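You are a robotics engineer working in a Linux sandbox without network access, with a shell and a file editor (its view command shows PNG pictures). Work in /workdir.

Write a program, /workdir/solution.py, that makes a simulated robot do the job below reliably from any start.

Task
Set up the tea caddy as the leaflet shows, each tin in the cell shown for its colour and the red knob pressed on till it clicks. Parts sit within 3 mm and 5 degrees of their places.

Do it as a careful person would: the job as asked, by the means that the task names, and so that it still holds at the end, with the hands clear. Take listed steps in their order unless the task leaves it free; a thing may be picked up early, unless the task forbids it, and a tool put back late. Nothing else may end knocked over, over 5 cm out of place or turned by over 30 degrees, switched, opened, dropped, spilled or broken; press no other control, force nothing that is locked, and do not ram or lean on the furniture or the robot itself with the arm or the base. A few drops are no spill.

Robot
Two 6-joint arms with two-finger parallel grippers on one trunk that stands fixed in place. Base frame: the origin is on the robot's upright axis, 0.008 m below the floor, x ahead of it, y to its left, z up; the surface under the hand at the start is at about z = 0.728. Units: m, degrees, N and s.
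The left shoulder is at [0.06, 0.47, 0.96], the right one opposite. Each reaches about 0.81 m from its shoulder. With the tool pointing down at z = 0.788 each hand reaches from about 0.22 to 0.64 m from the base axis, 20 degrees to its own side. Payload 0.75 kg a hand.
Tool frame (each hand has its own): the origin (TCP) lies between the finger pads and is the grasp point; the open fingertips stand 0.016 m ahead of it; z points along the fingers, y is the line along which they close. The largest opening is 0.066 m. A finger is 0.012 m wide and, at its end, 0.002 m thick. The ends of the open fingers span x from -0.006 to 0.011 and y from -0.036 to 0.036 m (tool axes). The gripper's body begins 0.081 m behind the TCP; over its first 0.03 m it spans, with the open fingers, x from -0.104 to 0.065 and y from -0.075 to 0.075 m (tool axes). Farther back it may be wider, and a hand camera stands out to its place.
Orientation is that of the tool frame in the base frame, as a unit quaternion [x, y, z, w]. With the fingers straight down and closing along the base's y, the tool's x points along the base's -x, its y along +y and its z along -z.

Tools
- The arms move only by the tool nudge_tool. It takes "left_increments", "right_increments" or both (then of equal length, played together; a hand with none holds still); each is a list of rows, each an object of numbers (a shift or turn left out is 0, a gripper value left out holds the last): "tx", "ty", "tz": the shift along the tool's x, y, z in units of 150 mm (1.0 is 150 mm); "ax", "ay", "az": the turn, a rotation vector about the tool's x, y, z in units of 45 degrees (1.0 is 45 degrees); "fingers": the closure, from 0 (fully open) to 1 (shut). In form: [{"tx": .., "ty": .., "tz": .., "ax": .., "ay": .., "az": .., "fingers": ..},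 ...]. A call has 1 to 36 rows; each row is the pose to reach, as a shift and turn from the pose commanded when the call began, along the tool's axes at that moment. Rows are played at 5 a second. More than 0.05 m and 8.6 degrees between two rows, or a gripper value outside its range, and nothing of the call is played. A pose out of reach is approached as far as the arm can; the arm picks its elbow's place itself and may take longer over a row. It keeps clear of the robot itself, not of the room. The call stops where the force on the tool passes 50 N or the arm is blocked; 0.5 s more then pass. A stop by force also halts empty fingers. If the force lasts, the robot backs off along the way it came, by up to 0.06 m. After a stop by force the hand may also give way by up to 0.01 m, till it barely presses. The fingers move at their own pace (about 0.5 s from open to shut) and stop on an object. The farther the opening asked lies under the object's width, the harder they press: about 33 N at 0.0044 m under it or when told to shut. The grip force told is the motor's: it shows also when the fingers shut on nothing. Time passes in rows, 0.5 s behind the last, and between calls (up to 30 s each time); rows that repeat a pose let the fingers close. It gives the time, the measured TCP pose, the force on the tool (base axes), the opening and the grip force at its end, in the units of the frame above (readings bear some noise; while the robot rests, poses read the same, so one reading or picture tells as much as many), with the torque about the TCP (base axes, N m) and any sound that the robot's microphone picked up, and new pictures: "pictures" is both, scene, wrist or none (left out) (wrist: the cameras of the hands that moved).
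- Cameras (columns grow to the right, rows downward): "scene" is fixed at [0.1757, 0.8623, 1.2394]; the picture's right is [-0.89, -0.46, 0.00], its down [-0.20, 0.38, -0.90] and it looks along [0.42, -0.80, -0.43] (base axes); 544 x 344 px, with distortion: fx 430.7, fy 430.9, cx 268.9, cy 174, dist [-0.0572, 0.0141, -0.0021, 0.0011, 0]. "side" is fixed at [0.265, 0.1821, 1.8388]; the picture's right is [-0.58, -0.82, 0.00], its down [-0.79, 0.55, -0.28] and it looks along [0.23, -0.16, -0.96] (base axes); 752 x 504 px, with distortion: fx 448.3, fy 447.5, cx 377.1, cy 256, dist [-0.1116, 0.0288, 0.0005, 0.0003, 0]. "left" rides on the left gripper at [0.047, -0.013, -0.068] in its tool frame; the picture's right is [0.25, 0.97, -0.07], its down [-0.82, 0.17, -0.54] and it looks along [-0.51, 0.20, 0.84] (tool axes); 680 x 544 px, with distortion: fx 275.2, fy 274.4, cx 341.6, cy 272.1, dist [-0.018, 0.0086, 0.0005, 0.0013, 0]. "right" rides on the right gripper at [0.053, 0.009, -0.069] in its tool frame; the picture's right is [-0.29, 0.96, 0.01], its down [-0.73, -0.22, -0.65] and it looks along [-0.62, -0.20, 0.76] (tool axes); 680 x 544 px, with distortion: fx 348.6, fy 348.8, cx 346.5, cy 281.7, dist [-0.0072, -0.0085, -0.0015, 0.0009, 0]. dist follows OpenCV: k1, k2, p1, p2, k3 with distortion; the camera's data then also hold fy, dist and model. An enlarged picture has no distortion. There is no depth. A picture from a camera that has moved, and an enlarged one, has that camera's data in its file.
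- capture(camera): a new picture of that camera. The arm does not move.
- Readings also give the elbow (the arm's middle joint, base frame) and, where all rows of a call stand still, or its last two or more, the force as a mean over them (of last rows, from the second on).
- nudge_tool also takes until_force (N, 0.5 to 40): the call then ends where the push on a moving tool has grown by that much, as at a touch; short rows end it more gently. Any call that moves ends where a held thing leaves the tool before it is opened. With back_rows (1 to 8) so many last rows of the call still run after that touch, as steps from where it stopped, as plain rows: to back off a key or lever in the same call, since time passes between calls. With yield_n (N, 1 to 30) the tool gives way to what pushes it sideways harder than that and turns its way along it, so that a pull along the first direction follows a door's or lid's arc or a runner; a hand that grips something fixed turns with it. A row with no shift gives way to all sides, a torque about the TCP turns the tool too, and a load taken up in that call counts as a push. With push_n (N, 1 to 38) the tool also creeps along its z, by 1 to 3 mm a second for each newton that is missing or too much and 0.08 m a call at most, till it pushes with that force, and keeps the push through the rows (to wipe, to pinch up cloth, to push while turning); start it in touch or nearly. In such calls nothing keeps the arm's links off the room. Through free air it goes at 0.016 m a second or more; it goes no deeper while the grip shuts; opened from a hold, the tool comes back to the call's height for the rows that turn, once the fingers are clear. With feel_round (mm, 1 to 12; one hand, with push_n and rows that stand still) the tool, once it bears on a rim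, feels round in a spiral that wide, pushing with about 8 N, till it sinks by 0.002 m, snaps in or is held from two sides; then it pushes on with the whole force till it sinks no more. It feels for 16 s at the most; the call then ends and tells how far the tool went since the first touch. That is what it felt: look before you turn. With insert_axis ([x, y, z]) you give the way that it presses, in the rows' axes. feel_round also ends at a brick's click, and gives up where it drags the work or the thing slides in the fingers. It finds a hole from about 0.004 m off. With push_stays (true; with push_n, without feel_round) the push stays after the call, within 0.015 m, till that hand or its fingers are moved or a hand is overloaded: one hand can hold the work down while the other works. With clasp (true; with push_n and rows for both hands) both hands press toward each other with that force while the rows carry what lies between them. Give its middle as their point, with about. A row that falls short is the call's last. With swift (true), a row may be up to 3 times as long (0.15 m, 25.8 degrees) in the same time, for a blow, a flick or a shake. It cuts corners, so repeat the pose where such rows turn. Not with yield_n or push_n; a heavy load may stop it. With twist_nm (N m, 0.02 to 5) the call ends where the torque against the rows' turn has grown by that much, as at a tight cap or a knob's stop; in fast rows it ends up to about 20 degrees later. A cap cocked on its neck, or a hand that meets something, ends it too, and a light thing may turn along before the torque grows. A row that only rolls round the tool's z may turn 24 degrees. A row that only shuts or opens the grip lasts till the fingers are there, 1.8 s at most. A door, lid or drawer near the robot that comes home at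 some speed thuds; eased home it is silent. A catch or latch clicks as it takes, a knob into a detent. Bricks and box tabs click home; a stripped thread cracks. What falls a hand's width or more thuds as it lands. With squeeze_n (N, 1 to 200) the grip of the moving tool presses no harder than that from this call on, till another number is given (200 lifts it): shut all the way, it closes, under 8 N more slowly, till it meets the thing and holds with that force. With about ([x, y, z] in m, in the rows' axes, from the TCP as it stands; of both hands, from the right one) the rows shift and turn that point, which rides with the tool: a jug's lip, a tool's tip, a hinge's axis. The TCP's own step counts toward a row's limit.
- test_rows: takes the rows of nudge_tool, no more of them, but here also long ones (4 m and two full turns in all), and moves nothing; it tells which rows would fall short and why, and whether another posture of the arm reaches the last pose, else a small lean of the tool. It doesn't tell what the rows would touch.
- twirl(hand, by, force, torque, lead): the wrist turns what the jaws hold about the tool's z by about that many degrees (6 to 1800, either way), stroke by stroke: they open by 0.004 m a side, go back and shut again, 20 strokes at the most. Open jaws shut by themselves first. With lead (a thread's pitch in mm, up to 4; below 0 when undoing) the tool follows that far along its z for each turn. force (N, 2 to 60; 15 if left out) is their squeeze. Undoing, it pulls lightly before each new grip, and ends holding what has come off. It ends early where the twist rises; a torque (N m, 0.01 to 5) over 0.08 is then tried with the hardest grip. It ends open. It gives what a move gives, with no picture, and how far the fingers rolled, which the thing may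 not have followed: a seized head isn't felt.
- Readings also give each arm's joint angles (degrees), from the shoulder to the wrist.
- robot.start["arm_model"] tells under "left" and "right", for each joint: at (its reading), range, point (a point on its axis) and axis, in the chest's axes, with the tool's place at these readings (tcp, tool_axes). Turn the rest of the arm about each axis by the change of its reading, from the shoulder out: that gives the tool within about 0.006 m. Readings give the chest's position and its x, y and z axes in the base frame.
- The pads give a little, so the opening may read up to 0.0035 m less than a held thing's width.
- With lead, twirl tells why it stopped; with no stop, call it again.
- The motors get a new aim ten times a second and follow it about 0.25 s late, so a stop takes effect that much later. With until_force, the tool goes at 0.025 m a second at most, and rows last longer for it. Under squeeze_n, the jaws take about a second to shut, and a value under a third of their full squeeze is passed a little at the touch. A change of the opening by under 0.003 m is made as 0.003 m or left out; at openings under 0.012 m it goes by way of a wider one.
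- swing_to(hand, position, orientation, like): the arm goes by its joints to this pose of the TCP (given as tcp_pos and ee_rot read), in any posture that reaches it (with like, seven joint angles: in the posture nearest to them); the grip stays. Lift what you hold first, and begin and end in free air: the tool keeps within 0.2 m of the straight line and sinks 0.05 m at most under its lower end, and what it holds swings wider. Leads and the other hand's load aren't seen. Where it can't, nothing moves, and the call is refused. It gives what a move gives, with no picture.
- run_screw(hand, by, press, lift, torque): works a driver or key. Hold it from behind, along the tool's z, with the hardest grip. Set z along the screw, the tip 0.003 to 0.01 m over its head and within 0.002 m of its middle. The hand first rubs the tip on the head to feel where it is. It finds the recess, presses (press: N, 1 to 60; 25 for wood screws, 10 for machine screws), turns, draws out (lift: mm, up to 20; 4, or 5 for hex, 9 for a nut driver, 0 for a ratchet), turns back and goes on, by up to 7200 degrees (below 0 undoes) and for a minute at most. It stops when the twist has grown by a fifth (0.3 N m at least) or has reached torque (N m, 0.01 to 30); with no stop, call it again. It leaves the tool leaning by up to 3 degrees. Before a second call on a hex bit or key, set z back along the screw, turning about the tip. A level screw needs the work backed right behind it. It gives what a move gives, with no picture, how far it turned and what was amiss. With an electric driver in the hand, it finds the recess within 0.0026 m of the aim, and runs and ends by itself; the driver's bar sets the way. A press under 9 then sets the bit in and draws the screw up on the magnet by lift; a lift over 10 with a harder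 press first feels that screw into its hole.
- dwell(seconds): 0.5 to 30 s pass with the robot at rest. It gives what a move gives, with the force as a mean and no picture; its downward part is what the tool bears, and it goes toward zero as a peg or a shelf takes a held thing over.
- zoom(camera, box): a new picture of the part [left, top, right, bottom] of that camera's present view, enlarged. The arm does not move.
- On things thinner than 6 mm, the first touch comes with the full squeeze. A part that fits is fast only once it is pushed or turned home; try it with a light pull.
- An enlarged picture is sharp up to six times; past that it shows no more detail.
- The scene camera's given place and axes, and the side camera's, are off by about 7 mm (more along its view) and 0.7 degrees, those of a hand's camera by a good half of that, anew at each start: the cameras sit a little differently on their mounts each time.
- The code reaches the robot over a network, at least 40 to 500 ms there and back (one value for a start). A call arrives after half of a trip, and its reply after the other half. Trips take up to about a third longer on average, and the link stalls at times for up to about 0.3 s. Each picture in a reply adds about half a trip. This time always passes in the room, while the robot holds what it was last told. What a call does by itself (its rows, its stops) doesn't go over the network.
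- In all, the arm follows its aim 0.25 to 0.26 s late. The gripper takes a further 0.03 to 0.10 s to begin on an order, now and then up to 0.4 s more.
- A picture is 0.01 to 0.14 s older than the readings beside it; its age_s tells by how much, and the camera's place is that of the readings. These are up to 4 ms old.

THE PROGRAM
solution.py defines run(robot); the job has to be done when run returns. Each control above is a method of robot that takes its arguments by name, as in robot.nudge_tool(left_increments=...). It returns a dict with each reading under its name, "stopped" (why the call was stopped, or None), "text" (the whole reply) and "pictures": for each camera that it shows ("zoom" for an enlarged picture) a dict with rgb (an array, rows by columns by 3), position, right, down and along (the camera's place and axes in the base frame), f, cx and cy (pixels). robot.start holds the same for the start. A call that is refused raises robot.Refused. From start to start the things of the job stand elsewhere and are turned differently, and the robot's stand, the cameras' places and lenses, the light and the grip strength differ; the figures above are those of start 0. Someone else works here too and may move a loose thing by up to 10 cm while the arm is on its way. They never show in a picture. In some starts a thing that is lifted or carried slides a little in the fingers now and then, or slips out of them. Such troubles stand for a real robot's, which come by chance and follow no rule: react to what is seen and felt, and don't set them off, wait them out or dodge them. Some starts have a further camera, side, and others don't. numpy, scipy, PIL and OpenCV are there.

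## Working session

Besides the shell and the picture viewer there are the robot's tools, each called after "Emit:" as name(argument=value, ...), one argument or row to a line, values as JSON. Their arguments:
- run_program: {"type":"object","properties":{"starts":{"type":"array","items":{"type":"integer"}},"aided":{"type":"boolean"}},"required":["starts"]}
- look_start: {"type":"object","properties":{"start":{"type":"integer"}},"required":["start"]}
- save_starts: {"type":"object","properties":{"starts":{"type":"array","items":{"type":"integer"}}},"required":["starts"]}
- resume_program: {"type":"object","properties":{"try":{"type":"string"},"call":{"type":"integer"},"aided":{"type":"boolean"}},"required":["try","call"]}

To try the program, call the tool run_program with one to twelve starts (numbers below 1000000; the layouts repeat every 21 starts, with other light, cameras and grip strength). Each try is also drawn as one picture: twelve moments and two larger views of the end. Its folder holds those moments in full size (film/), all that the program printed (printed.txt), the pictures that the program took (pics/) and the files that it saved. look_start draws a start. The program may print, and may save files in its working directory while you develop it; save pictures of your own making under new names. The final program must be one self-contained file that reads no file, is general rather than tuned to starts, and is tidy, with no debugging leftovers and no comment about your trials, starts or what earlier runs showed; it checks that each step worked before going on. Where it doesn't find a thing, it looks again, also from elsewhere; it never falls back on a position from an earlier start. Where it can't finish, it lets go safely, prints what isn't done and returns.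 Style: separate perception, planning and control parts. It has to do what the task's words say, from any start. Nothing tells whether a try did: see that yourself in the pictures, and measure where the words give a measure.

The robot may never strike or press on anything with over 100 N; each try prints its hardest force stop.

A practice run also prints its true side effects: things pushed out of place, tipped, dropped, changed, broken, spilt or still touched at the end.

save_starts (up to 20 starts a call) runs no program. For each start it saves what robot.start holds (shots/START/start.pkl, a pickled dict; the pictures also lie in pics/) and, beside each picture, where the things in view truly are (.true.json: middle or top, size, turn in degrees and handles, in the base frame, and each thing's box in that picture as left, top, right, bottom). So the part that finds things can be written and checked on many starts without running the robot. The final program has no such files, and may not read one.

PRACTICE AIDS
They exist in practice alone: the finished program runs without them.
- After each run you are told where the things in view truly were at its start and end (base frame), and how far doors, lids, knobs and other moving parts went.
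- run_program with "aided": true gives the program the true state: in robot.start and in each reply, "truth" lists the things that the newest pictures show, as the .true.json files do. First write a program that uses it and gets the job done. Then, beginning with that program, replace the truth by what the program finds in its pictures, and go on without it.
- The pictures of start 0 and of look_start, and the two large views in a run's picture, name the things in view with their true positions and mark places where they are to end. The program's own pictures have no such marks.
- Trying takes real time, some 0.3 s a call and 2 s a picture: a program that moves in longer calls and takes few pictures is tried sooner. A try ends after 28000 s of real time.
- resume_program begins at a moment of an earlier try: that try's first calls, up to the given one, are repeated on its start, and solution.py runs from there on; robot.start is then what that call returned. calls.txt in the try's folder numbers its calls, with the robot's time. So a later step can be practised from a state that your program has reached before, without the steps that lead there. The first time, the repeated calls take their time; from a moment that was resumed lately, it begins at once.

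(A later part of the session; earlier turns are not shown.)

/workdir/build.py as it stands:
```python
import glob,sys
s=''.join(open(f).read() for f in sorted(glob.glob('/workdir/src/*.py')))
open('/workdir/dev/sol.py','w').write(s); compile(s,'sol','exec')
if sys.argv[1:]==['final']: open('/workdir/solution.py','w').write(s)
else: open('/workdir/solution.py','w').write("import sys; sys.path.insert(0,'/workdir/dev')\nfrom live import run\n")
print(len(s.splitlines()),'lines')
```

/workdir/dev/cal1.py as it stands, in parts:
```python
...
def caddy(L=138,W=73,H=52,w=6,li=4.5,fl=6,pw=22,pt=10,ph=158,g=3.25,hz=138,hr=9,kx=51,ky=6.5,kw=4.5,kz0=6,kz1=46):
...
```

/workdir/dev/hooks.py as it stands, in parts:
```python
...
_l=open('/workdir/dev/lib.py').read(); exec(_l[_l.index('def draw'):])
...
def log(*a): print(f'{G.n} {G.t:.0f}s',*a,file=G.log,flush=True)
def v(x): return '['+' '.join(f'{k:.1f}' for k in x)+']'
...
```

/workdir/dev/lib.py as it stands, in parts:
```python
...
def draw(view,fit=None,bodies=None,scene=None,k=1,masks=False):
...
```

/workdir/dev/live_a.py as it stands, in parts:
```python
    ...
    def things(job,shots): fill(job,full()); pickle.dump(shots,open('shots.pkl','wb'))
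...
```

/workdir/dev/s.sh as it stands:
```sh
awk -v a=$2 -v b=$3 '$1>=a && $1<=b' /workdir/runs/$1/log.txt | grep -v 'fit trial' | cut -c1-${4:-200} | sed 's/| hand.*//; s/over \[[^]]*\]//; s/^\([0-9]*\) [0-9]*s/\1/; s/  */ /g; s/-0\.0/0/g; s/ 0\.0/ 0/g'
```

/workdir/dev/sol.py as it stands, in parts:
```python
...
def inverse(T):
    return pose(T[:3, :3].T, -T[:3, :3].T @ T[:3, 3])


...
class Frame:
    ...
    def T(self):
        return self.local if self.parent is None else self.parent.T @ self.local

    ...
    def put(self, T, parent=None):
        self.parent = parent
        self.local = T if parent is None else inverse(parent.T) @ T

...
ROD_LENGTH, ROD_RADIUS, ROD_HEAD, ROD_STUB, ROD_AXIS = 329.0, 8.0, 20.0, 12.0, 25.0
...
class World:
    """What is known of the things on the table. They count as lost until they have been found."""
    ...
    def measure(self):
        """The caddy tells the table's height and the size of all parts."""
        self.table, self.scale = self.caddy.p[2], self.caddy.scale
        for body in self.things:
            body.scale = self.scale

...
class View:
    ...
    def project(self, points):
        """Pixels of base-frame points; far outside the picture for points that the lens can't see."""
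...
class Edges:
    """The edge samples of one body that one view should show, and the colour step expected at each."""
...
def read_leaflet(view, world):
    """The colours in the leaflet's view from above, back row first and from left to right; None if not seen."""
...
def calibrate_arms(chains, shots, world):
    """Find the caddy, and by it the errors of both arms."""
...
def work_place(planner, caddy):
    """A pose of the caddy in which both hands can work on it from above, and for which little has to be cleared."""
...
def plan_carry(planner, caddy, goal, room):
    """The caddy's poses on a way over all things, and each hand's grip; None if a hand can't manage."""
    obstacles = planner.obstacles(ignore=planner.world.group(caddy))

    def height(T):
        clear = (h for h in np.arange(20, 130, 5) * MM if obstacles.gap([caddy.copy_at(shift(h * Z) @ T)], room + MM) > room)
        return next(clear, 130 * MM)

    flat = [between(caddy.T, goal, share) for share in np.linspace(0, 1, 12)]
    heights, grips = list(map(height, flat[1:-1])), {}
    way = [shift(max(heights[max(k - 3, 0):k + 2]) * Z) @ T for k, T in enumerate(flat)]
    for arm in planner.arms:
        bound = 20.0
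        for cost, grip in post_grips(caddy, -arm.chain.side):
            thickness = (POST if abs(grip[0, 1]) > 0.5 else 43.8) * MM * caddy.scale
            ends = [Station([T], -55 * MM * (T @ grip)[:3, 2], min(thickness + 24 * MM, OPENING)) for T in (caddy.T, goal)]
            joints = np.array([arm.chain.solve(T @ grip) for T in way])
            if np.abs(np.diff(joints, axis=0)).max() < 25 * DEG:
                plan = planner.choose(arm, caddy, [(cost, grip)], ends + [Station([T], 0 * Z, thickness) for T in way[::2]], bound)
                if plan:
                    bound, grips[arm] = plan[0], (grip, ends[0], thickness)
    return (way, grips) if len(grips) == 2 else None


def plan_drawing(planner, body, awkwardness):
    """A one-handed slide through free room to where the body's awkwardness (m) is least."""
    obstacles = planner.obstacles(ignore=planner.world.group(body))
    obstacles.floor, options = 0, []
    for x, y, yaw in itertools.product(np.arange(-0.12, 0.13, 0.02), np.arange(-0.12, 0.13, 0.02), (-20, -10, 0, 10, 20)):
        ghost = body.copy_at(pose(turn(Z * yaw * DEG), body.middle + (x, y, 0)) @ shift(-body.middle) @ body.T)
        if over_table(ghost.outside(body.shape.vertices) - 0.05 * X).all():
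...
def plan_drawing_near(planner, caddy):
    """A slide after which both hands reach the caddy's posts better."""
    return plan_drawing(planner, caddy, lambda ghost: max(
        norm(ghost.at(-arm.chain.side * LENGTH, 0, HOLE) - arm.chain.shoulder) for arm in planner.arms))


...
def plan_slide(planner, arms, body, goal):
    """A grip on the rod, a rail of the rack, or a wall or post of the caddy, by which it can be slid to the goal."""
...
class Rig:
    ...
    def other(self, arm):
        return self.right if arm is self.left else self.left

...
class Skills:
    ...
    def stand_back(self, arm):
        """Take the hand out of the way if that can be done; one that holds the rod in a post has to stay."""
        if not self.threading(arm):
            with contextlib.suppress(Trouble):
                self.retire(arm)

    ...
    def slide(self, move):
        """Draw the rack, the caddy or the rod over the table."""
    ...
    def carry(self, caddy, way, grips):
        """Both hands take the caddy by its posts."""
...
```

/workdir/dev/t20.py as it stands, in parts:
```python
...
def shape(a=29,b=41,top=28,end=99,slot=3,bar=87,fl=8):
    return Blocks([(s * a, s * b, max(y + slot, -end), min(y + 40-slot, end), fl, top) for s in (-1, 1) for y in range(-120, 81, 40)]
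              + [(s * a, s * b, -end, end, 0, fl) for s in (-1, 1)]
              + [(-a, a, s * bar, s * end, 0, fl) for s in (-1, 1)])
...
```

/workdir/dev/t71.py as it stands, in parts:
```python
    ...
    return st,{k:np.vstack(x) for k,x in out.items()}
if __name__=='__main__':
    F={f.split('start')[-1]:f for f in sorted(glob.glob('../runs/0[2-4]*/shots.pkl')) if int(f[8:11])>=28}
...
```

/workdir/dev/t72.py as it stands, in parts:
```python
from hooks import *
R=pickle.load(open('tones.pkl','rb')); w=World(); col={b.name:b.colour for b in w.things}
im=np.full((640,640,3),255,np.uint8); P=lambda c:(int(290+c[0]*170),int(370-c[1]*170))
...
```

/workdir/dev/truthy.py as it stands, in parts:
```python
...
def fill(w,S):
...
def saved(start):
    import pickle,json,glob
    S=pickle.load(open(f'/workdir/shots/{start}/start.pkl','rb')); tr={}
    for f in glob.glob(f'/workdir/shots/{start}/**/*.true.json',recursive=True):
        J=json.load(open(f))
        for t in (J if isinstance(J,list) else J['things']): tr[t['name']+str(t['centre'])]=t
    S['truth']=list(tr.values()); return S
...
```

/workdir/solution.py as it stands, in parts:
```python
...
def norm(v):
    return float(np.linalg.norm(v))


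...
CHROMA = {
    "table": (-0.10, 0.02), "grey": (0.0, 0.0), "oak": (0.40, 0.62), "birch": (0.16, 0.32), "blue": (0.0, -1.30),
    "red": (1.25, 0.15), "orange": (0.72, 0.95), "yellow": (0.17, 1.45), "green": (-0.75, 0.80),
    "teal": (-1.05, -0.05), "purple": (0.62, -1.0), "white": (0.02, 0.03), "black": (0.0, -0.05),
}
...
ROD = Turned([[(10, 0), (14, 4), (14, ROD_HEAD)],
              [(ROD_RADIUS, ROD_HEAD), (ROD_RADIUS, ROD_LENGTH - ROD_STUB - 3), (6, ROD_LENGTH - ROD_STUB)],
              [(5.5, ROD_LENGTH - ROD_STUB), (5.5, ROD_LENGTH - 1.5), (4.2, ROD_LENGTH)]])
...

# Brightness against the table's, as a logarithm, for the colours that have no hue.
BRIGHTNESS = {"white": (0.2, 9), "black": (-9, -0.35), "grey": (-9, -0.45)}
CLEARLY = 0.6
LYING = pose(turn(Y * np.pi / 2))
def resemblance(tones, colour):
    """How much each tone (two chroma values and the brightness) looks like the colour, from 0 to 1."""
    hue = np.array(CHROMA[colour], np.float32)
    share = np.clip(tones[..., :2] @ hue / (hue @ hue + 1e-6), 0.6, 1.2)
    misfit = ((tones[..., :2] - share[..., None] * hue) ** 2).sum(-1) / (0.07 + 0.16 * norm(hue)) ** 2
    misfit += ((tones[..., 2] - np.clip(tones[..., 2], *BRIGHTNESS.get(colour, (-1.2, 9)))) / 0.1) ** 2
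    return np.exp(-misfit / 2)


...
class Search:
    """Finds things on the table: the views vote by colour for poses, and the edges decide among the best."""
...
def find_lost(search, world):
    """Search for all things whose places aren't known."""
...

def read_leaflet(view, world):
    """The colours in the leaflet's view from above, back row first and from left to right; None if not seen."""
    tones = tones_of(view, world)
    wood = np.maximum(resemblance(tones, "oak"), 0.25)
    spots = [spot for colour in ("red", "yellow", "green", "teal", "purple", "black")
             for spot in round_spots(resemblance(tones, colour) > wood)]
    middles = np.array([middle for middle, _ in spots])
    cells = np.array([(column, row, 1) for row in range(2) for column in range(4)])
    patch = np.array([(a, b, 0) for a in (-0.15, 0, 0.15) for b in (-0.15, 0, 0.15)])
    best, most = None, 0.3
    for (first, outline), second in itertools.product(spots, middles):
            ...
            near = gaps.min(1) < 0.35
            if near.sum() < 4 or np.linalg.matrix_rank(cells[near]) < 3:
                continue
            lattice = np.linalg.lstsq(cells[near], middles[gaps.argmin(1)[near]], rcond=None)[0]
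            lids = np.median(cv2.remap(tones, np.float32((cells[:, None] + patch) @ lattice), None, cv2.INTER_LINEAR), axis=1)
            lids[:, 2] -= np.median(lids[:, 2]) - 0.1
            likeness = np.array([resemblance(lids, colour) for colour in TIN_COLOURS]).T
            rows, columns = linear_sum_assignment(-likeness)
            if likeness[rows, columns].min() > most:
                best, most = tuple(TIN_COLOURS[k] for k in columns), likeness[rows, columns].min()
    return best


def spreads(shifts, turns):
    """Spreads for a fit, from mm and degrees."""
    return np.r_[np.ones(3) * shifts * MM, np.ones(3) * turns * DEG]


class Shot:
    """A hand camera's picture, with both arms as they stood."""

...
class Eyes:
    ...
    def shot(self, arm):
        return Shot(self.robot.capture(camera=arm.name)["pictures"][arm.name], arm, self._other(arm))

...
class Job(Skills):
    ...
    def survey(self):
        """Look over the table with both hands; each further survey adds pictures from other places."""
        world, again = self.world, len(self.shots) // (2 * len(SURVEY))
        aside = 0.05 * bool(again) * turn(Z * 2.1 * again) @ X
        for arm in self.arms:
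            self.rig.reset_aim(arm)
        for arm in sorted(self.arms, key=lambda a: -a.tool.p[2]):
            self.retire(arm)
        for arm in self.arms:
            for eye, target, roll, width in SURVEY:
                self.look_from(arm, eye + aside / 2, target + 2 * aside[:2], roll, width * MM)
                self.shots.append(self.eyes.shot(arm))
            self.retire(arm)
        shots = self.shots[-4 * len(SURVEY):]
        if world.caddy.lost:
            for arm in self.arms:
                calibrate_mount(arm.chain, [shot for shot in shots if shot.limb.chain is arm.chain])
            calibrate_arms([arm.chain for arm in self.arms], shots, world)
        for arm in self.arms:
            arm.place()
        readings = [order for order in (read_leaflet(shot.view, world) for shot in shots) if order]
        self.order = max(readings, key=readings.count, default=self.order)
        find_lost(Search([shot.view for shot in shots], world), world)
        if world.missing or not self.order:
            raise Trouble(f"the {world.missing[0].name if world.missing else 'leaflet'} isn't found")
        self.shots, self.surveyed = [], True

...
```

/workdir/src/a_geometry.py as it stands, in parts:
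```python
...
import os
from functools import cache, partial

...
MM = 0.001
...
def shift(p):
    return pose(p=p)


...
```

View /workdir/v/a.png

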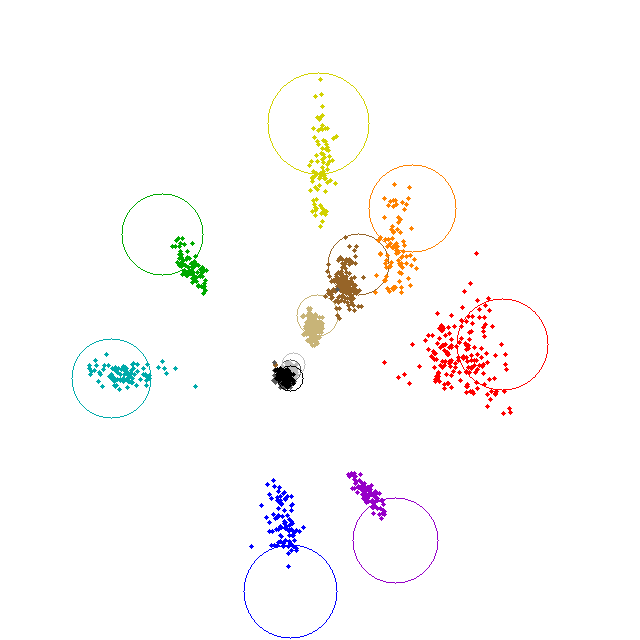

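```bash
cd /workdir/dev && df -h /workdir | tail -1; mkdir -p cal; cat > t73.py <<'E'
# cache calibrations; collect leaflet lid tones
from hooks import *
from multiprocessing import Pool
import os
def load(f):
    shots=pickle.load(open(f,'rb'))[0]; st=int(f.split('start')[-1].split('/')[0]); tw=fill(World(),saved(st%21)); c=f'/workdir/dev/cal/{st}.pkl'
    chains=list({s.limb.chain.name:s.limb.chain for s in shots}.values()); w=World()
    if not os.path.exists(c):
        for k in chains: k.offsets=k.sag=np.zeros(6)
        calibrate_arms(chains,shots,w); pickle.dump((shots,w.caddy.T,w.caddy.scale),open(c,'wb'))
    shots,T,w.caddy.scale=pickle.load(open(c,'rb')); w.caddy.put(T); w.caddy.lost=False; w.measure()
    A=w.caddy.T@inverse(tw.caddy.T)
    for b in [b for b in tw.things if b.parent is None]: b.put(A@b.T)
    return st,shots,w,tw
F=list({f.split('start')[-1]:f for f in sorted(glob.glob('/workdir/runs/0[2-9]*/shots.pkl')) if int(f[14:17])>=28}.values())
def one(f):
    st,shots,w,tw=load(f); L=[]; _r=sol.resemblance; _l=sol.linear_sum_assignment; last=[None]; C=[]
    def r(t,c):
        if t.shape==(8,3): last[0]=t.copy()
        return _r(t,c)
    def l(m):
        a=_l(m); C.append(((-m)[a].min(),last[0])); return a
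    sol.resemblance,sol.linear_sum_assignment=r,l
    for s in shots:
        C.clear(); o=read_leaflet(s.view,w)
        if o: L.append((o,*max(C,key=lambda c:c[0])))
    sol.resemblance,sol.linear_sum_assignment=_r,_l
    return st,L
if __name__=='__main__':
    R=Pool(2).map(one,F); pickle.dump(R,open('leaf.pkl','wb'))
E
time OMP_NUM_THREADS=1 OPENBLAS_NUM_THREADS=1 python3 t73.py; cat > t74.py <<'E'
from hooks import *
from collections import Counter
R=pickle.load(open('tones.pkl','rb')); L=pickle.load(open('leaf.pkl','rb')); w=World(); col={b.name:b.colour for b in w.things}
print(Counter(o for s,l in L for o,_,_ in l),sorted(len(l) for s,l in L)[:8])
f=lambda a:'/'.join('%.2f'%x for x in a)
for n,c in col.items():
    X=np.vstack([o[n] for s,o in R if n in o]); q=np.percentile(X,[8,25,50,75,97],axis=0)
    print('%-13s'%n,f(q[:,0]),' ',f(q[:,1]),' ',f(q[[0,2,4],2]),end=' ')
    if 'tin' in n:
        X=np.array([t[o.index(c)] for s,l in L for o,_,t in l]); q=np.percentile(X,[2,50,98],axis=0); print('LEAF',f(q[:,0]),f(q[:,1]),f(q[:,2]),end='')
    print()
E
python3 t74.py
```

```text
/dev/vda        252G   22G   60G  27% /
Counter({('orange', 'purple', 'white', 'black', 'red', 'green', 'yellow', 'teal'): 539, ('red', 'purple', 'white', 'black', 'orange', 'green', 'yellow', 'teal'): 6}) [1, 2, 3, 3, 3, 3, 4, 4]
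caddy         0.26/0.30/0.34/0.39/0.50   0.38/0.44/0.51/0.61/0.85   -0.29/0.12/0.45 
rack          -0.08/-0.05/-0.02/0.01/0.06   -0.11/-0.07/-0.04/-0.01/0.08   -1.41/-0.92/-0.44 
short divider 0.09/0.11/0.13/0.16/0.20   0.18/0.21/0.24/0.28/0.34   -0.46/-0.03/0.39 
long divider  0.09/0.11/0.13/0.15/0.19   0.18/0.22/0.25/0.28/0.35   -0.36/0.07/0.40 
card          -0.22/-0.13/-0.03/0.04/0.16   -1.36/-1.12/-0.89/-0.65/-0.18   -0.65/-0.21/0.26 
rod           0.21/0.25/0.29/0.33/0.40   0.32/0.39/0.46/0.54/0.68   0.12/0.35/0.58 
rod's rest    -0.11/-0.09/-0.05/-0.02/0.09   -0.10/-0.07/-0.04/-0.01/0.09   -1.21/-0.57/-0.04 
red tin       0.42/0.70/0.91/1.01/1.18   -0.11/-0.03/0.05/0.13/0.35   -0.42/0.02/0.37 LEAF 0.72/0.89/1.10 -0.18/0.04/0.35 0.06/0.13/0.21
orange tin    0.39/0.54/0.61/0.67/0.77   0.30/0.50/0.67/0.87/1.33   -0.17/0.25/0.58 LEAF 0.53/0.66/0.82 0.30/0.55/0.89 0.35/0.44/0.50
yellow tin    0.12/0.15/0.18/0.21/0.27   0.77/0.98/1.19/1.41/1.91   -0.22/0.21/0.58 LEAF 0.13/0.21/0.29 0.75/1.01/1.44 0.35/0.43/0.49
green tin     -0.72/-0.65/-0.58/-0.48/-0.20   0.27/0.47/0.59/0.68/0.84   -0.61/-0.19/0.18 LEAF -0.66/-0.53/-0.37 0.46/0.57/0.74 -0.16/-0.08/-0.02
teal tin      -1.26/-1.10/-0.96/-0.81/-0.36   -0.09/-0.06/-0.02/0.02/0.08   -0.48/-0.03/0.28 LEAF -1.09/-0.84/-0.65 -0.08/0.01/0.11 -0.02/0.07/0.14
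purple tin    0.18/0.34/0.45/0.52/0.63   -0.88/-0.80/-0.72/-0.59/-0.25   -0.67/-0.18/0.17 LEAF 0.37/0.44/0.54 -0.81/-0.66/-0.53 -0.25/-0.13/-0.01
white tin     -0.03/-0.02/0.00/0.02/0.05   -0.04/-0.02/0.01/0.03/0.07   -0.22/0.24/0.60 LEAF -0.01/0.03/0.07 -0.02/0.03/0.08 0.39/0.49/0.55
black tin     -0.11/-0.07/-0.03/0.01/0.06   -0.09/-0.06/-0.03/-0.01/0.05   -1.39/-0.89/-0.25 LEAF -0.04/0.03/0.11 -0.10/-0.02/0.06 -0.92/-0.74/-0.59
knob          0.83/0.98/1.09/1.18/1.34   -0.16/-0.04/0.07/0.24/0.53   -0.29/0.22/0.48 
real	4m59.295s
user	9m27.682s
sys	0m3.223s
```

```bash
cd /workdir/dev && cat > t75.py <<'E'
from hooks import *
L=pickle.load(open('leaf.pkl','rb')); R=dict(pickle.load(open('tones.pkl','rb')))
f=lambda a:'/'.join('%.2f'%x for x in a)
for s,l in L:
    if any(o[0]=='red' for o,_,_ in l) or len(l)<4:
        print(s,[o[0][0]+'%.2f'%m for o,m,_ in l],'cell0',f(np.median([t[0] for _,_,t in l],axis=0)),'cell4',f(np.median([t[4] for _,_,t in l],axis=0)),'true',f(np.median(R[s]['orange tin'],axis=0)),f(np.median(R[s]['red tin'],axis=0)))
print([(s,f(np.median(R[s]['knob'],axis=0))) for s in (158,284,3,111)])
for n in ('red tin','knob','orange tin','caddy'): print(n,f(np.percentile([np.median(o[n][:,0]) for o in R.values() if n in o],[0,5,95,100])),f(np.percentile([np.median(o[n][:,1]) for o in R.values() if n in o],[0,5,95,100])))
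E
python3 t75.py; cat ../src/g_calibration.py | sed -n 30,97p
```

```text
2 ['o0.94', 'o0.50'] cell0 0.73/0.78/0.48 cell4 0.98/0.14/0.17 true 0.67/0.76/0.24 1.05/0.05/0.16
13 ['o0.87', 'o0.84', 'o0.62'] cell0 0.63/0.65/0.45 cell4 0.88/0.11/0.14 true 0.68/0.67/0.23 0.95/0.02/-0.18
108 ['o0.56', 'o0.58', 'o0.56', 'o0.55', 'o0.56', 'r0.32'] cell0 0.73/0.51/0.39 cell4 0.98/-0.07/0.10 true 0.66/0.57/0.18 0.96/-0.01/-0.11
110 ['o0.56', 'o0.58', 'o0.50', 'o0.53', 'o0.51', 'o0.45', 'r0.53', 'o0.31'] cell0 0.75/0.49/0.39 cell4 0.96/-0.04/0.08 true 0.63/0.98/0.17 0.93/0.25/-0.02
114 ['o0.50', 'o0.69', 'o0.36'] cell0 0.75/0.62/0.41 cell4 1.03/0.00/0.12 true 0.69/0.97/0.43 0.86/0.06/0.31
119 ['o0.55', 'o0.59', 'r0.69'] cell0 0.72/0.47/0.44 cell4 0.94/-0.05/0.15 true 0.56/0.77/0.05 0.85/0.09/0.12
122 ['o0.31'] cell0 0.70/0.27/0.38 cell4 0.69/-0.15/-0.04 true 0.51/0.46/0.26 0.83/0.08/-0.06
266 ['o0.56', 'o0.58', 'o0.58', 'o0.35', 'r0.61', 'r0.42', 'o0.33'] cell0 0.75/0.37/0.46 cell4 0.88/-0.11/0.16 true 0.66/0.60/0.01 0.91/-0.11/0.13
269 ['o0.40', 'o0.35', 'o0.39'] cell0 0.73/0.36/0.52 cell4 0.97/-0.17/0.22 true 0.66/0.46/0.41 1.08/-0.14/0.10
276 ['o0.79', 'o0.78', 'o0.76', 'o0.78', 'o0.61', 'r0.54', 'o0.33'] cell0 0.66/0.56/0.40 cell4 0.90/0.01/0.11 true 0.53/0.68/0.37 0.86/0.10/0.01
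[(158, '1.10/0.69/0.26'), (284, '1.29/-0.23/0.23'), (3, '1.30/-0.25/0.25'), (111, '1.26/-0.25/0.22')]
red tin 0.55/0.73/1.05/1.10 -0.14/-0.10/0.24/0.33
knob 0.84/0.97/1.27/1.30 -0.25/-0.17/0.40/0.69
orange tin 0.51/0.53/0.71/0.74 0.46/0.48/1.00/1.09
caddy 0.23/0.29/0.40/0.43 0.36/0.38/0.67/0.78
        raise Trouble(f"the {chain.name} camera doesn't show its fingers clearly")
    chain.mount = camera.local


class Calibration:
    """Joint errors, the parts' scale and the caddy's pose, from the cameras' poses relative to the caddy."""

    ARM_SPREADS = np.array([0.7, 0.5, 0.6, 2.5, 2.5, 3.5, 0, 0.6, 1.2, 4, 4, 0, 0.25, 0.25, 0.25]) * DEG

    def __init__(self, chains, caddy):
        self.chains, self.mounts = chains, [chain.mount for chain in chains]
        self.caddy, self.guess = caddy, caddy.T.copy()
        self.sightings, self.state = {}, np.zeros(35)

    def add(self, shot, aside=None):
        """Locate a shot's camera by the caddy's edges. aside: how far (px) the caddy appears from a rough guess."""
        camera, limb, caddy = shot.view.camera, shot.limb, self.caddy
        spread = np.diag(spreads(6, 1.5))
        if aside is not None:
            middle = caddy.at(0, 0, RIM / 2)
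            pixel = np.clip(shot.view.project(middle), 0, shot.view.size)
            camera.put(pose(turn(np.cross(*shot.view.rays([pixel + aside, pixel]))) @ camera.T[:3, :3], camera.p), limb.tool)
            spread = spread_about(camera, pose(camera.T[:3, :3], middle), spreads((7, 7, 20), 3))
        fit = Fit([(shot.view, caddy)], [caddy], {camera: spread}, rounds=(1, 0.8, 0.6, 0.3, 0.12, 0.03))
        seen = inverse(caddy.T) @ camera.T
        seen[:3, 3] /= caddy.scale
        shot.refresh()
        count, share = fit.support()
        if count > 50 and share > 0.5:
            covariance = spread @ fit.covariance @ spread.T + np.diag(spreads(0.3, 0.06) ** 2)
            whiten = np.linalg.cholesky(np.linalg.inv(covariance)).T
            self.sightings[shot] = (limb.chain, limb.q, limb.chain.levers(limb.q), seen, whiten)

    def _adopt(self, x):
        for chain, mount, values in zip(self.chains, self.mounts, x[:30].reshape(2, 15) * self.ARM_SPREADS):
            chain.offsets, chain.sag = values[:6], values[6:12]
            chain.mount = shift(PINCH) @ pose(turn(values[12:])) @ shift(-PINCH) @ mount
        self.caddy.scale = 1 + 0.06 * x[30]
        self.caddy.put(self.guess @ twist(np.r_[0.05 * x[31:34], 0, 0, 0.2 * x[34]]))

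    def _misfits(self, x):
        self._adopt(x)
        gaps = [whiten @ difference(self.caddy.T @ pose(seen[:3, :3], self.caddy.scale * seen[:3, 3]),
                                    chain.forward(q + chain.offsets + chain.sag * levers) @ chain.mount)
                for chain, q, levers, seen, whiten in self.sightings.values()]
        return np.concatenate([x] + [gap / (1 + gap @ gap / 30) ** 0.25 for gap in gaps])

    def solve(self):
        self.state = least_squares(self._misfits, self.state, ftol=1e-3, max_nfev=20).x
        self._adopt(self.state)


def calibrate_arms(chains, shots, world):
    """Find the caddy, and by it the errors of both arms."""
    for shot in shots:
        shot.refresh()
    asides = find_caddy(Search([shot.view for shot in shots], world), world.caddy)
    calibration = Calibration(chains, world.caddy)
    for rough in (True, False, False):
        for shot, aside in zip(shots, asides):
            calibration.add(shot, aside if rough else None)
        calibration.solve()
        for shot in shots:
            shot.refresh()
    if any(sum(shot.limb.chain is chain for shot in calibration.sightings) < 3 for chain in chains):
        raise Trouble("the caddy isn't seen clearly")
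    world.caddy.lost = False
    world.measure()
```

```bash
cd /workdir && PYTHONPATH=. python3 - <<'E'
from dev.ed import *
sub('f_finding','''# Brightness against the table's, as a logarithm, for the colours that have no hue.
BRIGHTNESS = {"white": (0.2, 9), "black": (-9, -0.35), "grey": (-9, -0.45)}
''','''# For each colour, the ranges of log(red / green), log(green / blue) and log(brightness / the table's).
LIT = (-1.2, 9)
TONES = {
    "oak": ((0.26, 0.44), (0.38, 0.8), LIT), "birch": ((0.1, 0.19), (0.19, 0.34), LIT),
    "blue": ((-0.2, 0.15), (-1.6, -0.6), LIT), "red": ((0.78, 1.5), (-0.25, 0.6), LIT),
    "orange": ((0.56, 0.8), (0.4, 1.4), LIT), "yellow": ((0.05, 0.28), (0.85, 2.0), LIT),
    "green": ((-0.9, -0.4), (0.42, 0.95), LIT), "teal": ((-1.4, -0.6), (-0.12, 0.1), LIT),
    "purple": ((0.33, 0.75), (-1.2, -0.55), LIT), "white": ((0.01, 0.02), (0.02, 0.03), (0.2, 9)),
    "black": ((-0.01, 0), (-0.06, -0.02), (-9, -0.35)), "grey": ((0, 0), (0, 0), (-9, -0.45)),
}
''')
sub('f_finding','''    """How much each tone (two chroma values and the brightness) looks like the colour, from 0 to 1."""
    hue = np.array(CHROMA[colour], np.float32)
    share = np.clip(tones[..., :2] @ hue / (hue @ hue + 1e-6), 0.6, 1.2)
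    misfit = ((tones[..., :2] - share[..., None] * hue) ** 2).sum(-1) / (0.07 + 0.16 * norm(hue)) ** 2
    misfit += ((tones[..., 2] - np.clip(tones[..., 2], *BRIGHTNESS.get(colour, (-1.2, 9)))) / 0.1) ** 2
    return np.exp(-misfit / 2)
''','''    """How much each tone looks like the colour, from 0 to 1."""
    softness = 0.07 + 0.05 * norm(CHROMA[colour])
    misfit = (tones - np.clip(tones, *np.float32(TONES[colour]).T)) / np.float32([softness, softness, 0.1])
    return np.exp(-(misfit ** 2).sum(-1) / 2)
''')
E
python3 build.py; cp bak/solution_036.py solution.py; cd dev; cp leaf.pkl leaf0.pkl; time OMP_NUM_THREADS=1 OPENBLAS_NUM_THREADS=1 python3 t73.py;  python3 - <<'E'
from hooks import *
from collections import Counter
L=pickle.load(open('leaf.pkl','rb'))
print(Counter(''.join(c[0] for c in o) for s,l in L for o,_,_ in l),sorted((len(l),s) for s,l in L)[:8]); print([(s,m) for s,l in L for o,m,_ in l if o[0]!='orange']); print(np.percentile([m*100 for s,l in L for o,m,_ in l],[1,5,10,25,50]),sorted(round(100*max(m for o,m,_ in l)) for s,l in L)[:8])
E
```

```text
2915 lines
Counter({'opwbrgyt': 493, 'rpwbogyt': 3}) [(2, 2), (3, 13), (3, 119), (3, 151), (3, 269), (3, 286), (4, 3), (4, 122)]
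[(108, np.float32(0.45577002)), (119, np.float32(0.3503513)), (162, np.float32(0.6215585))]
[32.3 42.7 50.  72.1 85.3] [76, 77, 77, 80, 82, 82, 82, 82]
real	1m20.451s
user	2m30.992s
sys	0m2.308s
```

```bash
cd /workdir/dev && cat > t76.py <<'E'
from t73 import *
L=dict(pickle.load(open('leaf.pkl','rb'))); f=lambda a:'/'.join('%.2f'%x for x in a); ims=[]
for s in (108,119,162):
    for o,m,t in L[s]:
        if o[0]=='red': print(s,f(t[0]),f(t[4]))
    st,shots,w,tw=load([x for x in F if x.endswith(f'start{s}/shots.pkl')][0])
    for sh in shots:
        P=[]; _r=cv2.remap
        def rm(a,p,*k,**kw):
            if p.shape==(8,9,2): P.append(p)
            return _r(a,p,*k,**kw)
        cv2.remap=rm; o=read_leaflet(sh.view,w); cv2.remap=_r
        if o and o[0]=='red':
            c=np.median([p[:,4].mean(0) for p in P],axis=0); im=cv2.resize(cv2.getRectSubPix(sh.view.rgb,(130,100),tuple(map(float,c))),None,fx=3,fy=3,interpolation=cv2.INTER_CUBIC)
            for p in P:
                for q in p[:,4]: cv2.circle(im,tuple(map(int,(q-c+(65,50))*3)),1,(0,255,0),-1)
            ims.append(im)
cv2.imwrite('../v/a.png',np.hstack(ims)[...,::-1])
E
python3 t76.py
```

```text
108 0.69/0.49/0.29 0.40/0.69/0.33
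119 0.77/0.33/0.33 0.37/0.40/0.27
162 0.68/0.49/0.36 0.57/0.27/0.25
```

View /workdir/v/a.png

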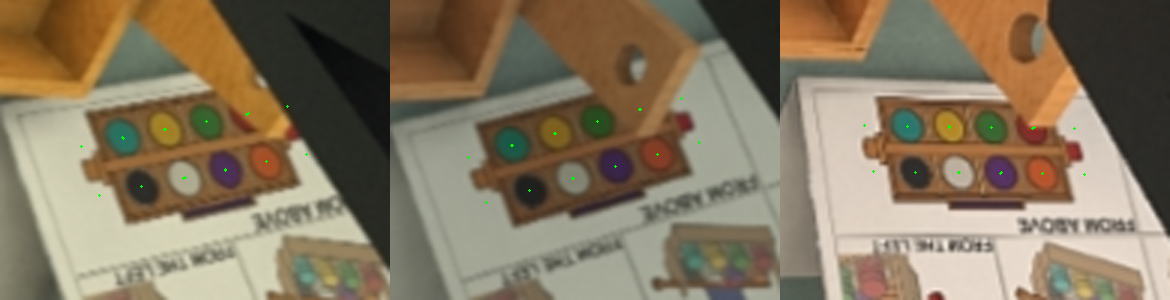

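```bash
cd /workdir && head -24 src/a_geometry.py && PYTHONPATH=. python3 - <<'E'
from dev.ed import *
sub('f_finding','''def read_leaflet(view, world):
    """The colours in the leaflet's view from above, back row first and from left to right; None if not seen."""
''','''def leaflet_lids(view, world):
    """The colours in the leaflet's view from above, back row first and from left to right, and how clear they are."""
''')
sub('f_finding','''likeness[rows, columns].min()
    return best
''','''likeness[rows, columns].min()
    return best, most - 0.3


def read_leaflet(views, world):
    """The order of the tins that the views show most clearly; None if none shows it."""
    votes = Counter()
    for view in views:
        order, clearness = leaflet_lids(view, world)
        votes[order] += clearness
    return max(votes, key=votes.get)
''')
sub('k_job','''        readings = [order for order in (read_leaflet(shot.view, world) for shot in shots) if order]
        self.order = max(readings, key=readings.count, default=self.order)
        find_lost(Search([shot.view for shot in shots], world), world)
''','''        views = [shot.view for shot in shots]
        self.order = self.order or read_leaflet(views, world)
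        find_lost(Search(views, world), world)
''')
sub('a_geometry','from functools import','from collections import Counter\nfrom functools import')
E
python3 build.py; cp bak/solution_036.py solution.py; cd dev; mv cal cal0; mkdir cal; cat > t77.py <<'E'
# regression: calibration + leaflet + finder on all saved surveys
from t73 import *
_m=Search.merit; M=[]
def mm(s,b,T,sp):
    r=_m(s,b,T,sp); M.append((b.name,r,b.middle)); return r
Search.merit=mm
def one(f):
    M.clear(); t0=time.time()
    try: st,shots,w,tw=load(f)
    except Trouble as e: print(f,e,flush=True); return []
    V=[s.view for s in shots]; o=read_leaflet(V,w); find_lost(Search(V,w),w); out=[]
    err=lambda n,p:min(norm(p-t.middle) for t in tw.things if t.name==n)/MM
    bad=[(b.name,'LOST' if b.lost else round(err(b.name,b.middle))) for b in w.things[1:] if b.lost or err(b.name,b.middle)>8 or b.shape is not ROD and not b.upright]
    if bad or ''.join(c[0] for c in o or '')!='opwbrgyt' or abs(w.scale-tw.scale)>.012: print(st,bad,o and o[0],'%.3f'%(w.scale-tw.scale),flush=True)
    return [(st,n,r,err(n,p)) for n,r,p in M]
if __name__=='__main__':
    R=sum(Pool(2).map(one,F,1),[]); pickle.dump(R,open('merits.pkl','wb')); print('END')
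E
OMP_NUM_THREADS=1 OPENBLAS_NUM_THREADS=1 nohup python3 t77.py > t77.out 2>&1 &
sleep 1; cd ..; bash dev/s.sh 042_start274 925 1028 150 | grep -v " \. \| settle" | head -40
```

```text
import contextlib
import itertools
import os
from functools import cache, partial

os.environ.setdefault("OPENBLAS_NUM_THREADS", "1")

import cv2
import numpy as np
from scipy.ndimage import gaussian_filter
from scipy.optimize import least_squares, linear_sum_assignment
from scipy.spatial import ConvexHull
from scipy.spatial.transform import Rotation

cv2.setNumThreads(1)

MM = 0.001
DEG = np.pi / 180
TABLE_GUESS = 0.725   # only where the search begins; the height is measured
X, Y, Z = np.eye(3)


class Trouble(Exception):
    """A step could not be done or could not be confirmed."""
2925 lines
926 WATCH left
930 fit track_held | caddy 7 04 [2.0 0.1 0 0 0 0.8] | rod 53 0.80 [-4.0 -2.6 3.4 -1.2 1.8 -0.1] 
930 fit track_held | caddy 87 0.50 [1.1 -20.7 0.1 0 0 -2.3] | rod 53 0.80 [-4.1 -2.8 4.5 -1.3 1.9 -0.1] 
939 fit track_held | caddy 87 0.49 [0.8 0 0 0 0 0] | rod 54 0.80 [0.5 0.6 2.0 0.3 -0.2 0] 
939 fit track_held | caddy 88 0.50 [0.6 0 0.1 0 0 0] | rod 52 0.80 [0.2 0.4 4.0 0.2 -0.1 0] 
946 feed 4 [1.9 0.3 1.5]
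950 fit track_held | caddy 88 0.48 [-0.5 -0.2 0 0 0 -0.1] | rod 54 0.80 [-0.1 0.3 -1.5 0.1 0.1 0] 
950 fit track_held | caddy 87 0.48 [-0.3 -0.2 -0.1 0 0 -0.1] | rod 53 0.80 [-0.3 0.2 -7.1 0.1 0.1 0] 
958 feed 8 [2.1 0.1 -0.6]
962 fit track_held | caddy 85 0.50 [-0.2 -0.3 0 0 0 -0.1] | rod 54 0.80 [-1.2 -0.3 0 -0.1 0.6 0] 
962 fit track_held | caddy 85 0.50 [-0.2 -0.3 0 0 0 -0.1] | rod 55 0.80 [-1.8 -0.5 -1.9 -0.2 0.7 0] 
970 feed 8 [2.2 -0.1 0.7]
974 fit track_held | caddy 100 0.56 [-0.5 0.2 0 0 0 -0.2] | rod 57 0.80 [-1.6 -0.1 -1.3 0 0.5 0] 
974 fit track_held | caddy 99 0.55 [-0.5 0.3 0 0 0 -0.2] | rod 57 0.80 [-1.8 -0.2 -1.8 0 0.5 0] 
980 feed 6 [0.1 -0.5 -0.1]
984 fit track_held | caddy 119 0.57 [0.6 -0.1 0 0 0 0] | rod 42 0.80 [-1.0 0.4 -1.3 0.2 0.2 0] 
984 fit track_held | caddy 116 0.54 [0.7 -0.1 -0.1 0 0 0] | rod 43 0.80 [-1.1 0.3 -1.3 0.2 0.3 0] 
987 fit size_up | rod 38 0.73 [-2.8 1.0 -2.1 0.5 1.0 0.1] 
990 fit reach_for | rod 26 0.59 [-0.2 0.1 0 0 0 0] 
990 fit reach_for | rod 26 0.50 [-2.0 0.4 0 0.1 0.4 0] 
991 TAKE left rod
992 LET_GO right
995 WATCH right
999 fit track_held | caddy 156 0.66 [0.2 0 0 0 0 0] | rod 30 0.78 [-0.9 0.5 0.1 0.1 0 0] 
999 fit track_held | caddy 156 0.66 [0.2 0 0.1 0 0 0] | rod 30 0.74 [-0.9 0.4 0.1 0.1 0 0] 
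1003 fit track_held | caddy 146 0.56 [-0.5 -0.3 0 0 0 0] | rod 63 0.74 [-0.3 0.1 0.3 0 0.1 0] 
1003 fit track_held | caddy 146 0.56 [-0.6 -0.3 0.2 0 0 0] | rod 63 0.71 [-0.3 0.2 0.3 0.1 0.1 0] 
1009 feed 4 [0 -0.5 0.1]
1013 fit track_held | caddy 148 0.59 [-0.2 0 0 0 0 0] | rod 52 0.68 [-1.2 0 0 0 0.2 0] 
1013 fit track_held | caddy 153 0.60 [-0.2 0 0 0 0 0] | rod 53 0.70 [-1.1 0 0 0 0.1 0] 
1013 LET_GO left caddy
1018 fit leave_seated | caddy 212 0.65 [0.6 0 0 0 0 0] | rod 59 0.65 [-0.8 0.5 0 0 -0.1 0] 
1018 fit leave_seated | caddy 225 0.68 [0.4 -0.1 0 0 0 0] | rod 62 0.67 [-1.4 0.7 0 0 0 0] 
1018 SEATED rod [-0.8 0.5 0 0 -0.1 0]
1019 CHECKPOINT 17
1019 PRINT 1019 Trouble: the hands can't reach the caddy. plan_drawing<plan_drawing_near<b
1019 RECOVER knob
1019 REVIEW knob
1020 WATCH right
1022 WATCH right
```

```bash
cd /workdir/dev && cat >> hooks.py <<'E'
def ck(run,n):
    return pickle.load(open(glob.glob(f'/workdir/runs/{run}/ck_*_{n}.pkl')[0],'rb'))[0]
def tr(f,*a):
    try: r=f(*a); return getattr(r,'cost',r is not None)
    except Trouble as e: return str(e)
E
python3 - <<'E'
from hooks import *
j=ck('042_start274',1019); w=j.world; c=w.caddy; p=j.planner
print(v(c.p/MM),v(j.bench[:3,3]/MM),v(work_place(p,c)[:3,3]/MM))
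print(tr(plan_slide,p,j.arms,c,j.bench),tr(plan_carry,p,c,j.bench,.014))
for dx in (0,-.01,.03,.06,.1):
  T=c.T; c.put(shift(dx*X)@T)
  print(dx,tr(plan_touch,p,j.right,w.rod,0,-1),tr(plan_touch,p,j.left,w.rod,ROD_LENGTH,1)); c.put(T)
E
cd ..; bash dev/s.sh 042_start274 900 926 150 | grep -v "WATCH\| settle [0-9]" | head -40; sed -n '/^def shift/,$p' src/a_geometry.py | grep -A12 "^class\|def steps_between" | head -5
```

```text
[262.9 1.9 722.7] [285.0 0.0 722.7] [285.0 0.0 722.7]
no grip on the caddy False
0 0.5883430626501747 0.33971292936805947
-0.01 0.5952792559152036 0.34213955182860945
0.03 0.30714198036769913 0.30425747101707906
0.06 0.3015434405916222 0.3035531553806492
0.1 0.3003543856358867 0.3023160627004941
900 . travel r 6 [474.5 -79.2 849.0] w 15.7 F [5.2 3.2 -0.9]
900 TESTDROP ['rod', 'travel', 0.28] [466.6 -33.2 834.3]
901 . grip r 2 [473.3 -78.6 849.4] w 27.5 F [3.1 2.9 -2.3]
902 . grip r 2 [472.0 -79.5 849.2] w 0 F [-1.6 -0.3 -1.5]
902 PRINT 902 Trouble: TEST. travel<hover<fetch<thread_rod
902 RECOVER rod
902 REVIEW rod
903 . travel l 10 [337.9 332.2 1068.6] w 65.6 F [2.4 -0.7 0.9]
904 . travel r 10 [437.0 -128.3 1020.8] w 65.6 F [3.4 3.4 2.4]
906 . travel r 8 [343.2 -54.0 1007.8] w 65.6 F [1.0 1.0 0.7]
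908 . travel r 22 [335.0 13.9 992.2] w 65.6 F [-2.4 -4.9 -1.1]
909 gone [] of 2
909 found rod [375.8 -228.6 744.1] [-72.1 71.4 68.1]
909 THREAD_ROD
910 . travel r 28 [384.3 -107.6 810.8] w 25.4 F [0.7 -1.0 1.2]
911 fit size_up | rod 22 0.80 [2.2 3.8 0 0.6 0.2 0] 
912 . settle r 2 [385.6 -106.3 810.4] w 25.4 F [-5.3 -2.5 1.2]
913 . settle r 6 [386.0 -106.4 779.6] w 25.4 F [-4.5 -4.2 1.3]
914 . settle r 2 [387.7 -105.4 779.7] w 25.4 F [-5.4 -3.0 0.7]
915 fit reach_for | rod 17 0.80 [0 0.4 0 0 0 0] 
916 . settle r 7 [386.9 -105.8 745.0] w 25.4 F [-5.2 -3.6 1.8]
917 fit reach_for | rod 70 0.70 [-2.4 -1.1 0.1 0.3 -0.1 0] 
917 fit reach_for | rod 78 0.81 [-6.6 -2.3 -4.2 0.3 0.1 0] 
918 . settle r 3 [385.0 -110.4 744.9] w 25.1 F [6.7 4.5 -2.2]
919 . settle r 2 [383.6 -111.5 744.4] w 25.1 F [7.2 4.4 -1.4]
920 . settle r 2 [383.4 -111.9 744.2] w 25.1 F [0.6 -1.1 4.1]
921 . settle r 2 [383.4 -112.0 744.2] w 25.1 F [3.2 -1.1 3.7]
922 . settle r 2 [383.4 -112.0 744.2] w 25.1 F [3.6 -0.3 3.6]
923 . settle r 2 [383.5 -111.8 744.2] w 25.1 F [0.4 -1.3 5.1]
923 TAKE right rod
924 . grip r 2 [380.0 -109.5 744.0] w 15.4 F [0.1 -1.0 5.1]
925 . move_by r 10 [376.8 -108.0 806.7] w 15.9 F [2.4 2.4 -2.3]
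926 . travel r 23 [285.3 -406.7 878.1] w 15.9 F [1.4 1.2 2.1]
def steps_between(A, B, step):
    """Poses on the straight way from A to B, at most a step and four degrees apart."""
    way = difference(A, B)
    count = int(max(norm(way[:3]) / step, norm(way[3:]) / (4 * DEG))) + 1
    return [between(A, B, k / count) for k in range(1, count + 1)]
```

```bash
cd /workdir && PYTHONPATH=. python3 - <<'E'
from dev.ed import *
sub('k_job','''            if plan:
                self.carry(caddy, *plan)
            elif len(free) == 2:
                self.slide(plan_drawing_near(self.planner, caddy))
            else:
                self.stand_back(self.rig.other(free[0]))
                self.slide(plan_slide(self.planner, free, caddy, self.bench))
''','''            if plan:
                self.carry(caddy, *plan)
                continue
            far = len(free) == 2 and norm(caddy.p - self.bench[:3, 3]) > 0.13
            try:
                move = plan_drawing_near(self.planner, caddy) if far else plan_slide(self.planner, free, caddy, self.bench)
            except Trouble:
                return   # the work is tried where the caddy stands
            self.stand_back(self.rig.other(move.arm))
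            self.slide(move)
''')
E
bash dev/s.sh 042_start277 163 202 130 | grep -v "WATCH\|travel\|RE[CV]" | head -44; ls runs/042_start27[679]/loc*jpg runs/042_start28[039]/loc*jpg | sed 's/runs.042_start//;s/loc_0//;s/.jpg//' | tr '\n' ' '
```

```text
163 . grip l 2 [441.0 332.1 895.5] w 0 F [-3.3 1.4 -0.4]
172 gone [] of 3
172 found short divider [428.0 372.9 756.3] [-64.9 46.7 -60.3]
172 SLOT_IN short divider
175 fit size_up | short divider 78 0.84 [0.6 -1.6 0.4 3.3 -0.2 0.3] 
176 . settle l 2 [452.7 355.9 827.4] w 62.0 F [3.0 -1.7 -1.4]
176 settle 1 [0.1 0.6 -1.2] [-0.3 0 -0.1]
177 . settle l 10 [453.1 356.2 778.9] w 62.4 F [2.1 0.5 4.2]
177 settle 1 [0.5 0.9 0.4] [0.1 0 0.2]
178 fit reach_for | short divider 57 0.89 [-0.1 0 -0.1 0.5 0 -0.1] 
179 . settle l 2 [452.3 356.8 778.9] w 62.2 F [4.1 -0.7 -0.5]
180 . settle l 2 [452.7 355.5 778.4] w 62.2 F [-2.8 1.6 1.7]
180 settle 2 [0.4 0.3 -0.3] [-0.2 -0.2 -0.1]
180 TAKE left short divider
181 . grip l 2 [453.0 354.6 778.4] w 53.2 F [-2.6 1.5 3.8]
181 LET_GO left
182 . grip l 2 [453.0 354.6 778.5] w 61.1 F [-0.7 -0.9 0.5]
183 PRINT 183 Trouble: the short divider isn't where it was expected. take<pick<pass_on<plan_plate<slo
184 . move_by l 8 [454.6 352.9 825.4] w 61.1 F [0.0 -0.8 -1.6]
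191 gone [] of 3
191 found short divider [424.4 373.3 758.6] [-61.0 45.1 -62.5]
191 SLOT_IN short divider
194 fit size_up | short divider 64 0.86 [0.6 0 -0.2 0.3 -0.3 -0.1] 
194 settle 0 [-0.9 0.2 -0.4] [0.4 0.3 0.2]
195 . settle l 10 [451.6 348.9 779.6] w 62.2 F [1.8 0.3 2.7]
195 settle 1 [1.4 0 0.9] [-0.3 -0.1 0]
196 fit reach_for | short divider 55 0.66 [-0.2 0 0 0.1 0 0] 
196 fit reach_for | short divider 57 0.66 [-0.4 0.2 0 0.5 0.1 0] 
197 . settle l 2 [451.7 348.8 778.9] w 62.4 F [2.7 -1.0 2.6]
198 . settle l 2 [451.2 349.2 778.6] w 62.3 F [3.6 -0.6 2.8]
198 settle 2 [1.1 0.1 -0.1] [-0.2 -0.1 0.1]
198 TAKE left short divider
199 . grip l 2 [450.3 348.8 779.2] w 51.8 F [0.2 -0.9 6.0]
199 LET_GO left
200 . grip l 2 [450.2 348.6 779.5] w 59.6 F [-0.6 0.6 0.7]
201 PRINT 201 Trouble: the short divider isn't where it was expected. take<pick<pass_on<plan_plate<slo
202 . move_by l 8 [449.6 349.2 827.9] w 59.6 F [0.0 0.7 -1.4]
276/121 276/310 276/446 276/456 276/641 276/699 276/818 276/933 277/050 277/059 277/089 277/172 277/191 277/211 277/231 277/256 277/277 279/055 279/116 279/132 279/294 279/316 279/473 279/482 279/496 279/514 279/528 279/602 279/770 279/876 279/996 280/089 280/227 280/234 280/243 280/252 280/261 280/270 280/279 280/288 280/297 283/095 283/301 283/430 283/439 283/450 283/463 283/474 283/485 283/496 283/516 283/527 289/095 289/235 289/419 289/490 289/511 289/529 289/577 289/776 289/897 
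```

```bash
cd /workdir/dev && cat > lv.py <<'E'
# usage: lv.py RUN start/call ... : crops of the loc views around the found body, with its wireframe
from hooks import *
rows=[]
for a in sys.argv[2:]:
    st,n=a.split('/'); views,b,w,c=pickle.load(open(f'../runs/{sys.argv[1]}_start{st}/loc_{int(n):04d}.pkl','rb')); ims=[]
    for x in sorted(views,key=lambda x:-len(Edges(x,b,w.known)))[:2]:
        im=draw(x,bodies=[b],scene=w.known); im=np.array(im); k=im.shape[1]/x.size[0]; p=x.project(b.middle)*k
        h=int(k*x.focal[0]*max(b.shape.radius*1.1,.075)/norm(b.middle-x.camera.p))*2
        im=cv2.resize(cv2.getRectSubPix(im,(h,h),tuple(map(float,p))),(300,300),interpolation=cv2.INTER_AREA); cv2.putText(im,a+' lost'*b.lost,(3,14),0,.5,(255,255,0),1); ims.append(im)
    rows.append(np.hstack(ims))
rows+=[0*rows[0]]*(len(rows)%2)
cv2.imwrite('../v/a.png',np.vstack([np.hstack(rows[k:k+2]) for k in range(0,len(rows),2)])[...,::-1])
E
python3 lv.py 042 277/172 280/227 276/121 279/116 283/095 283/301 289/235 279/294
```

```text
(no output)
```

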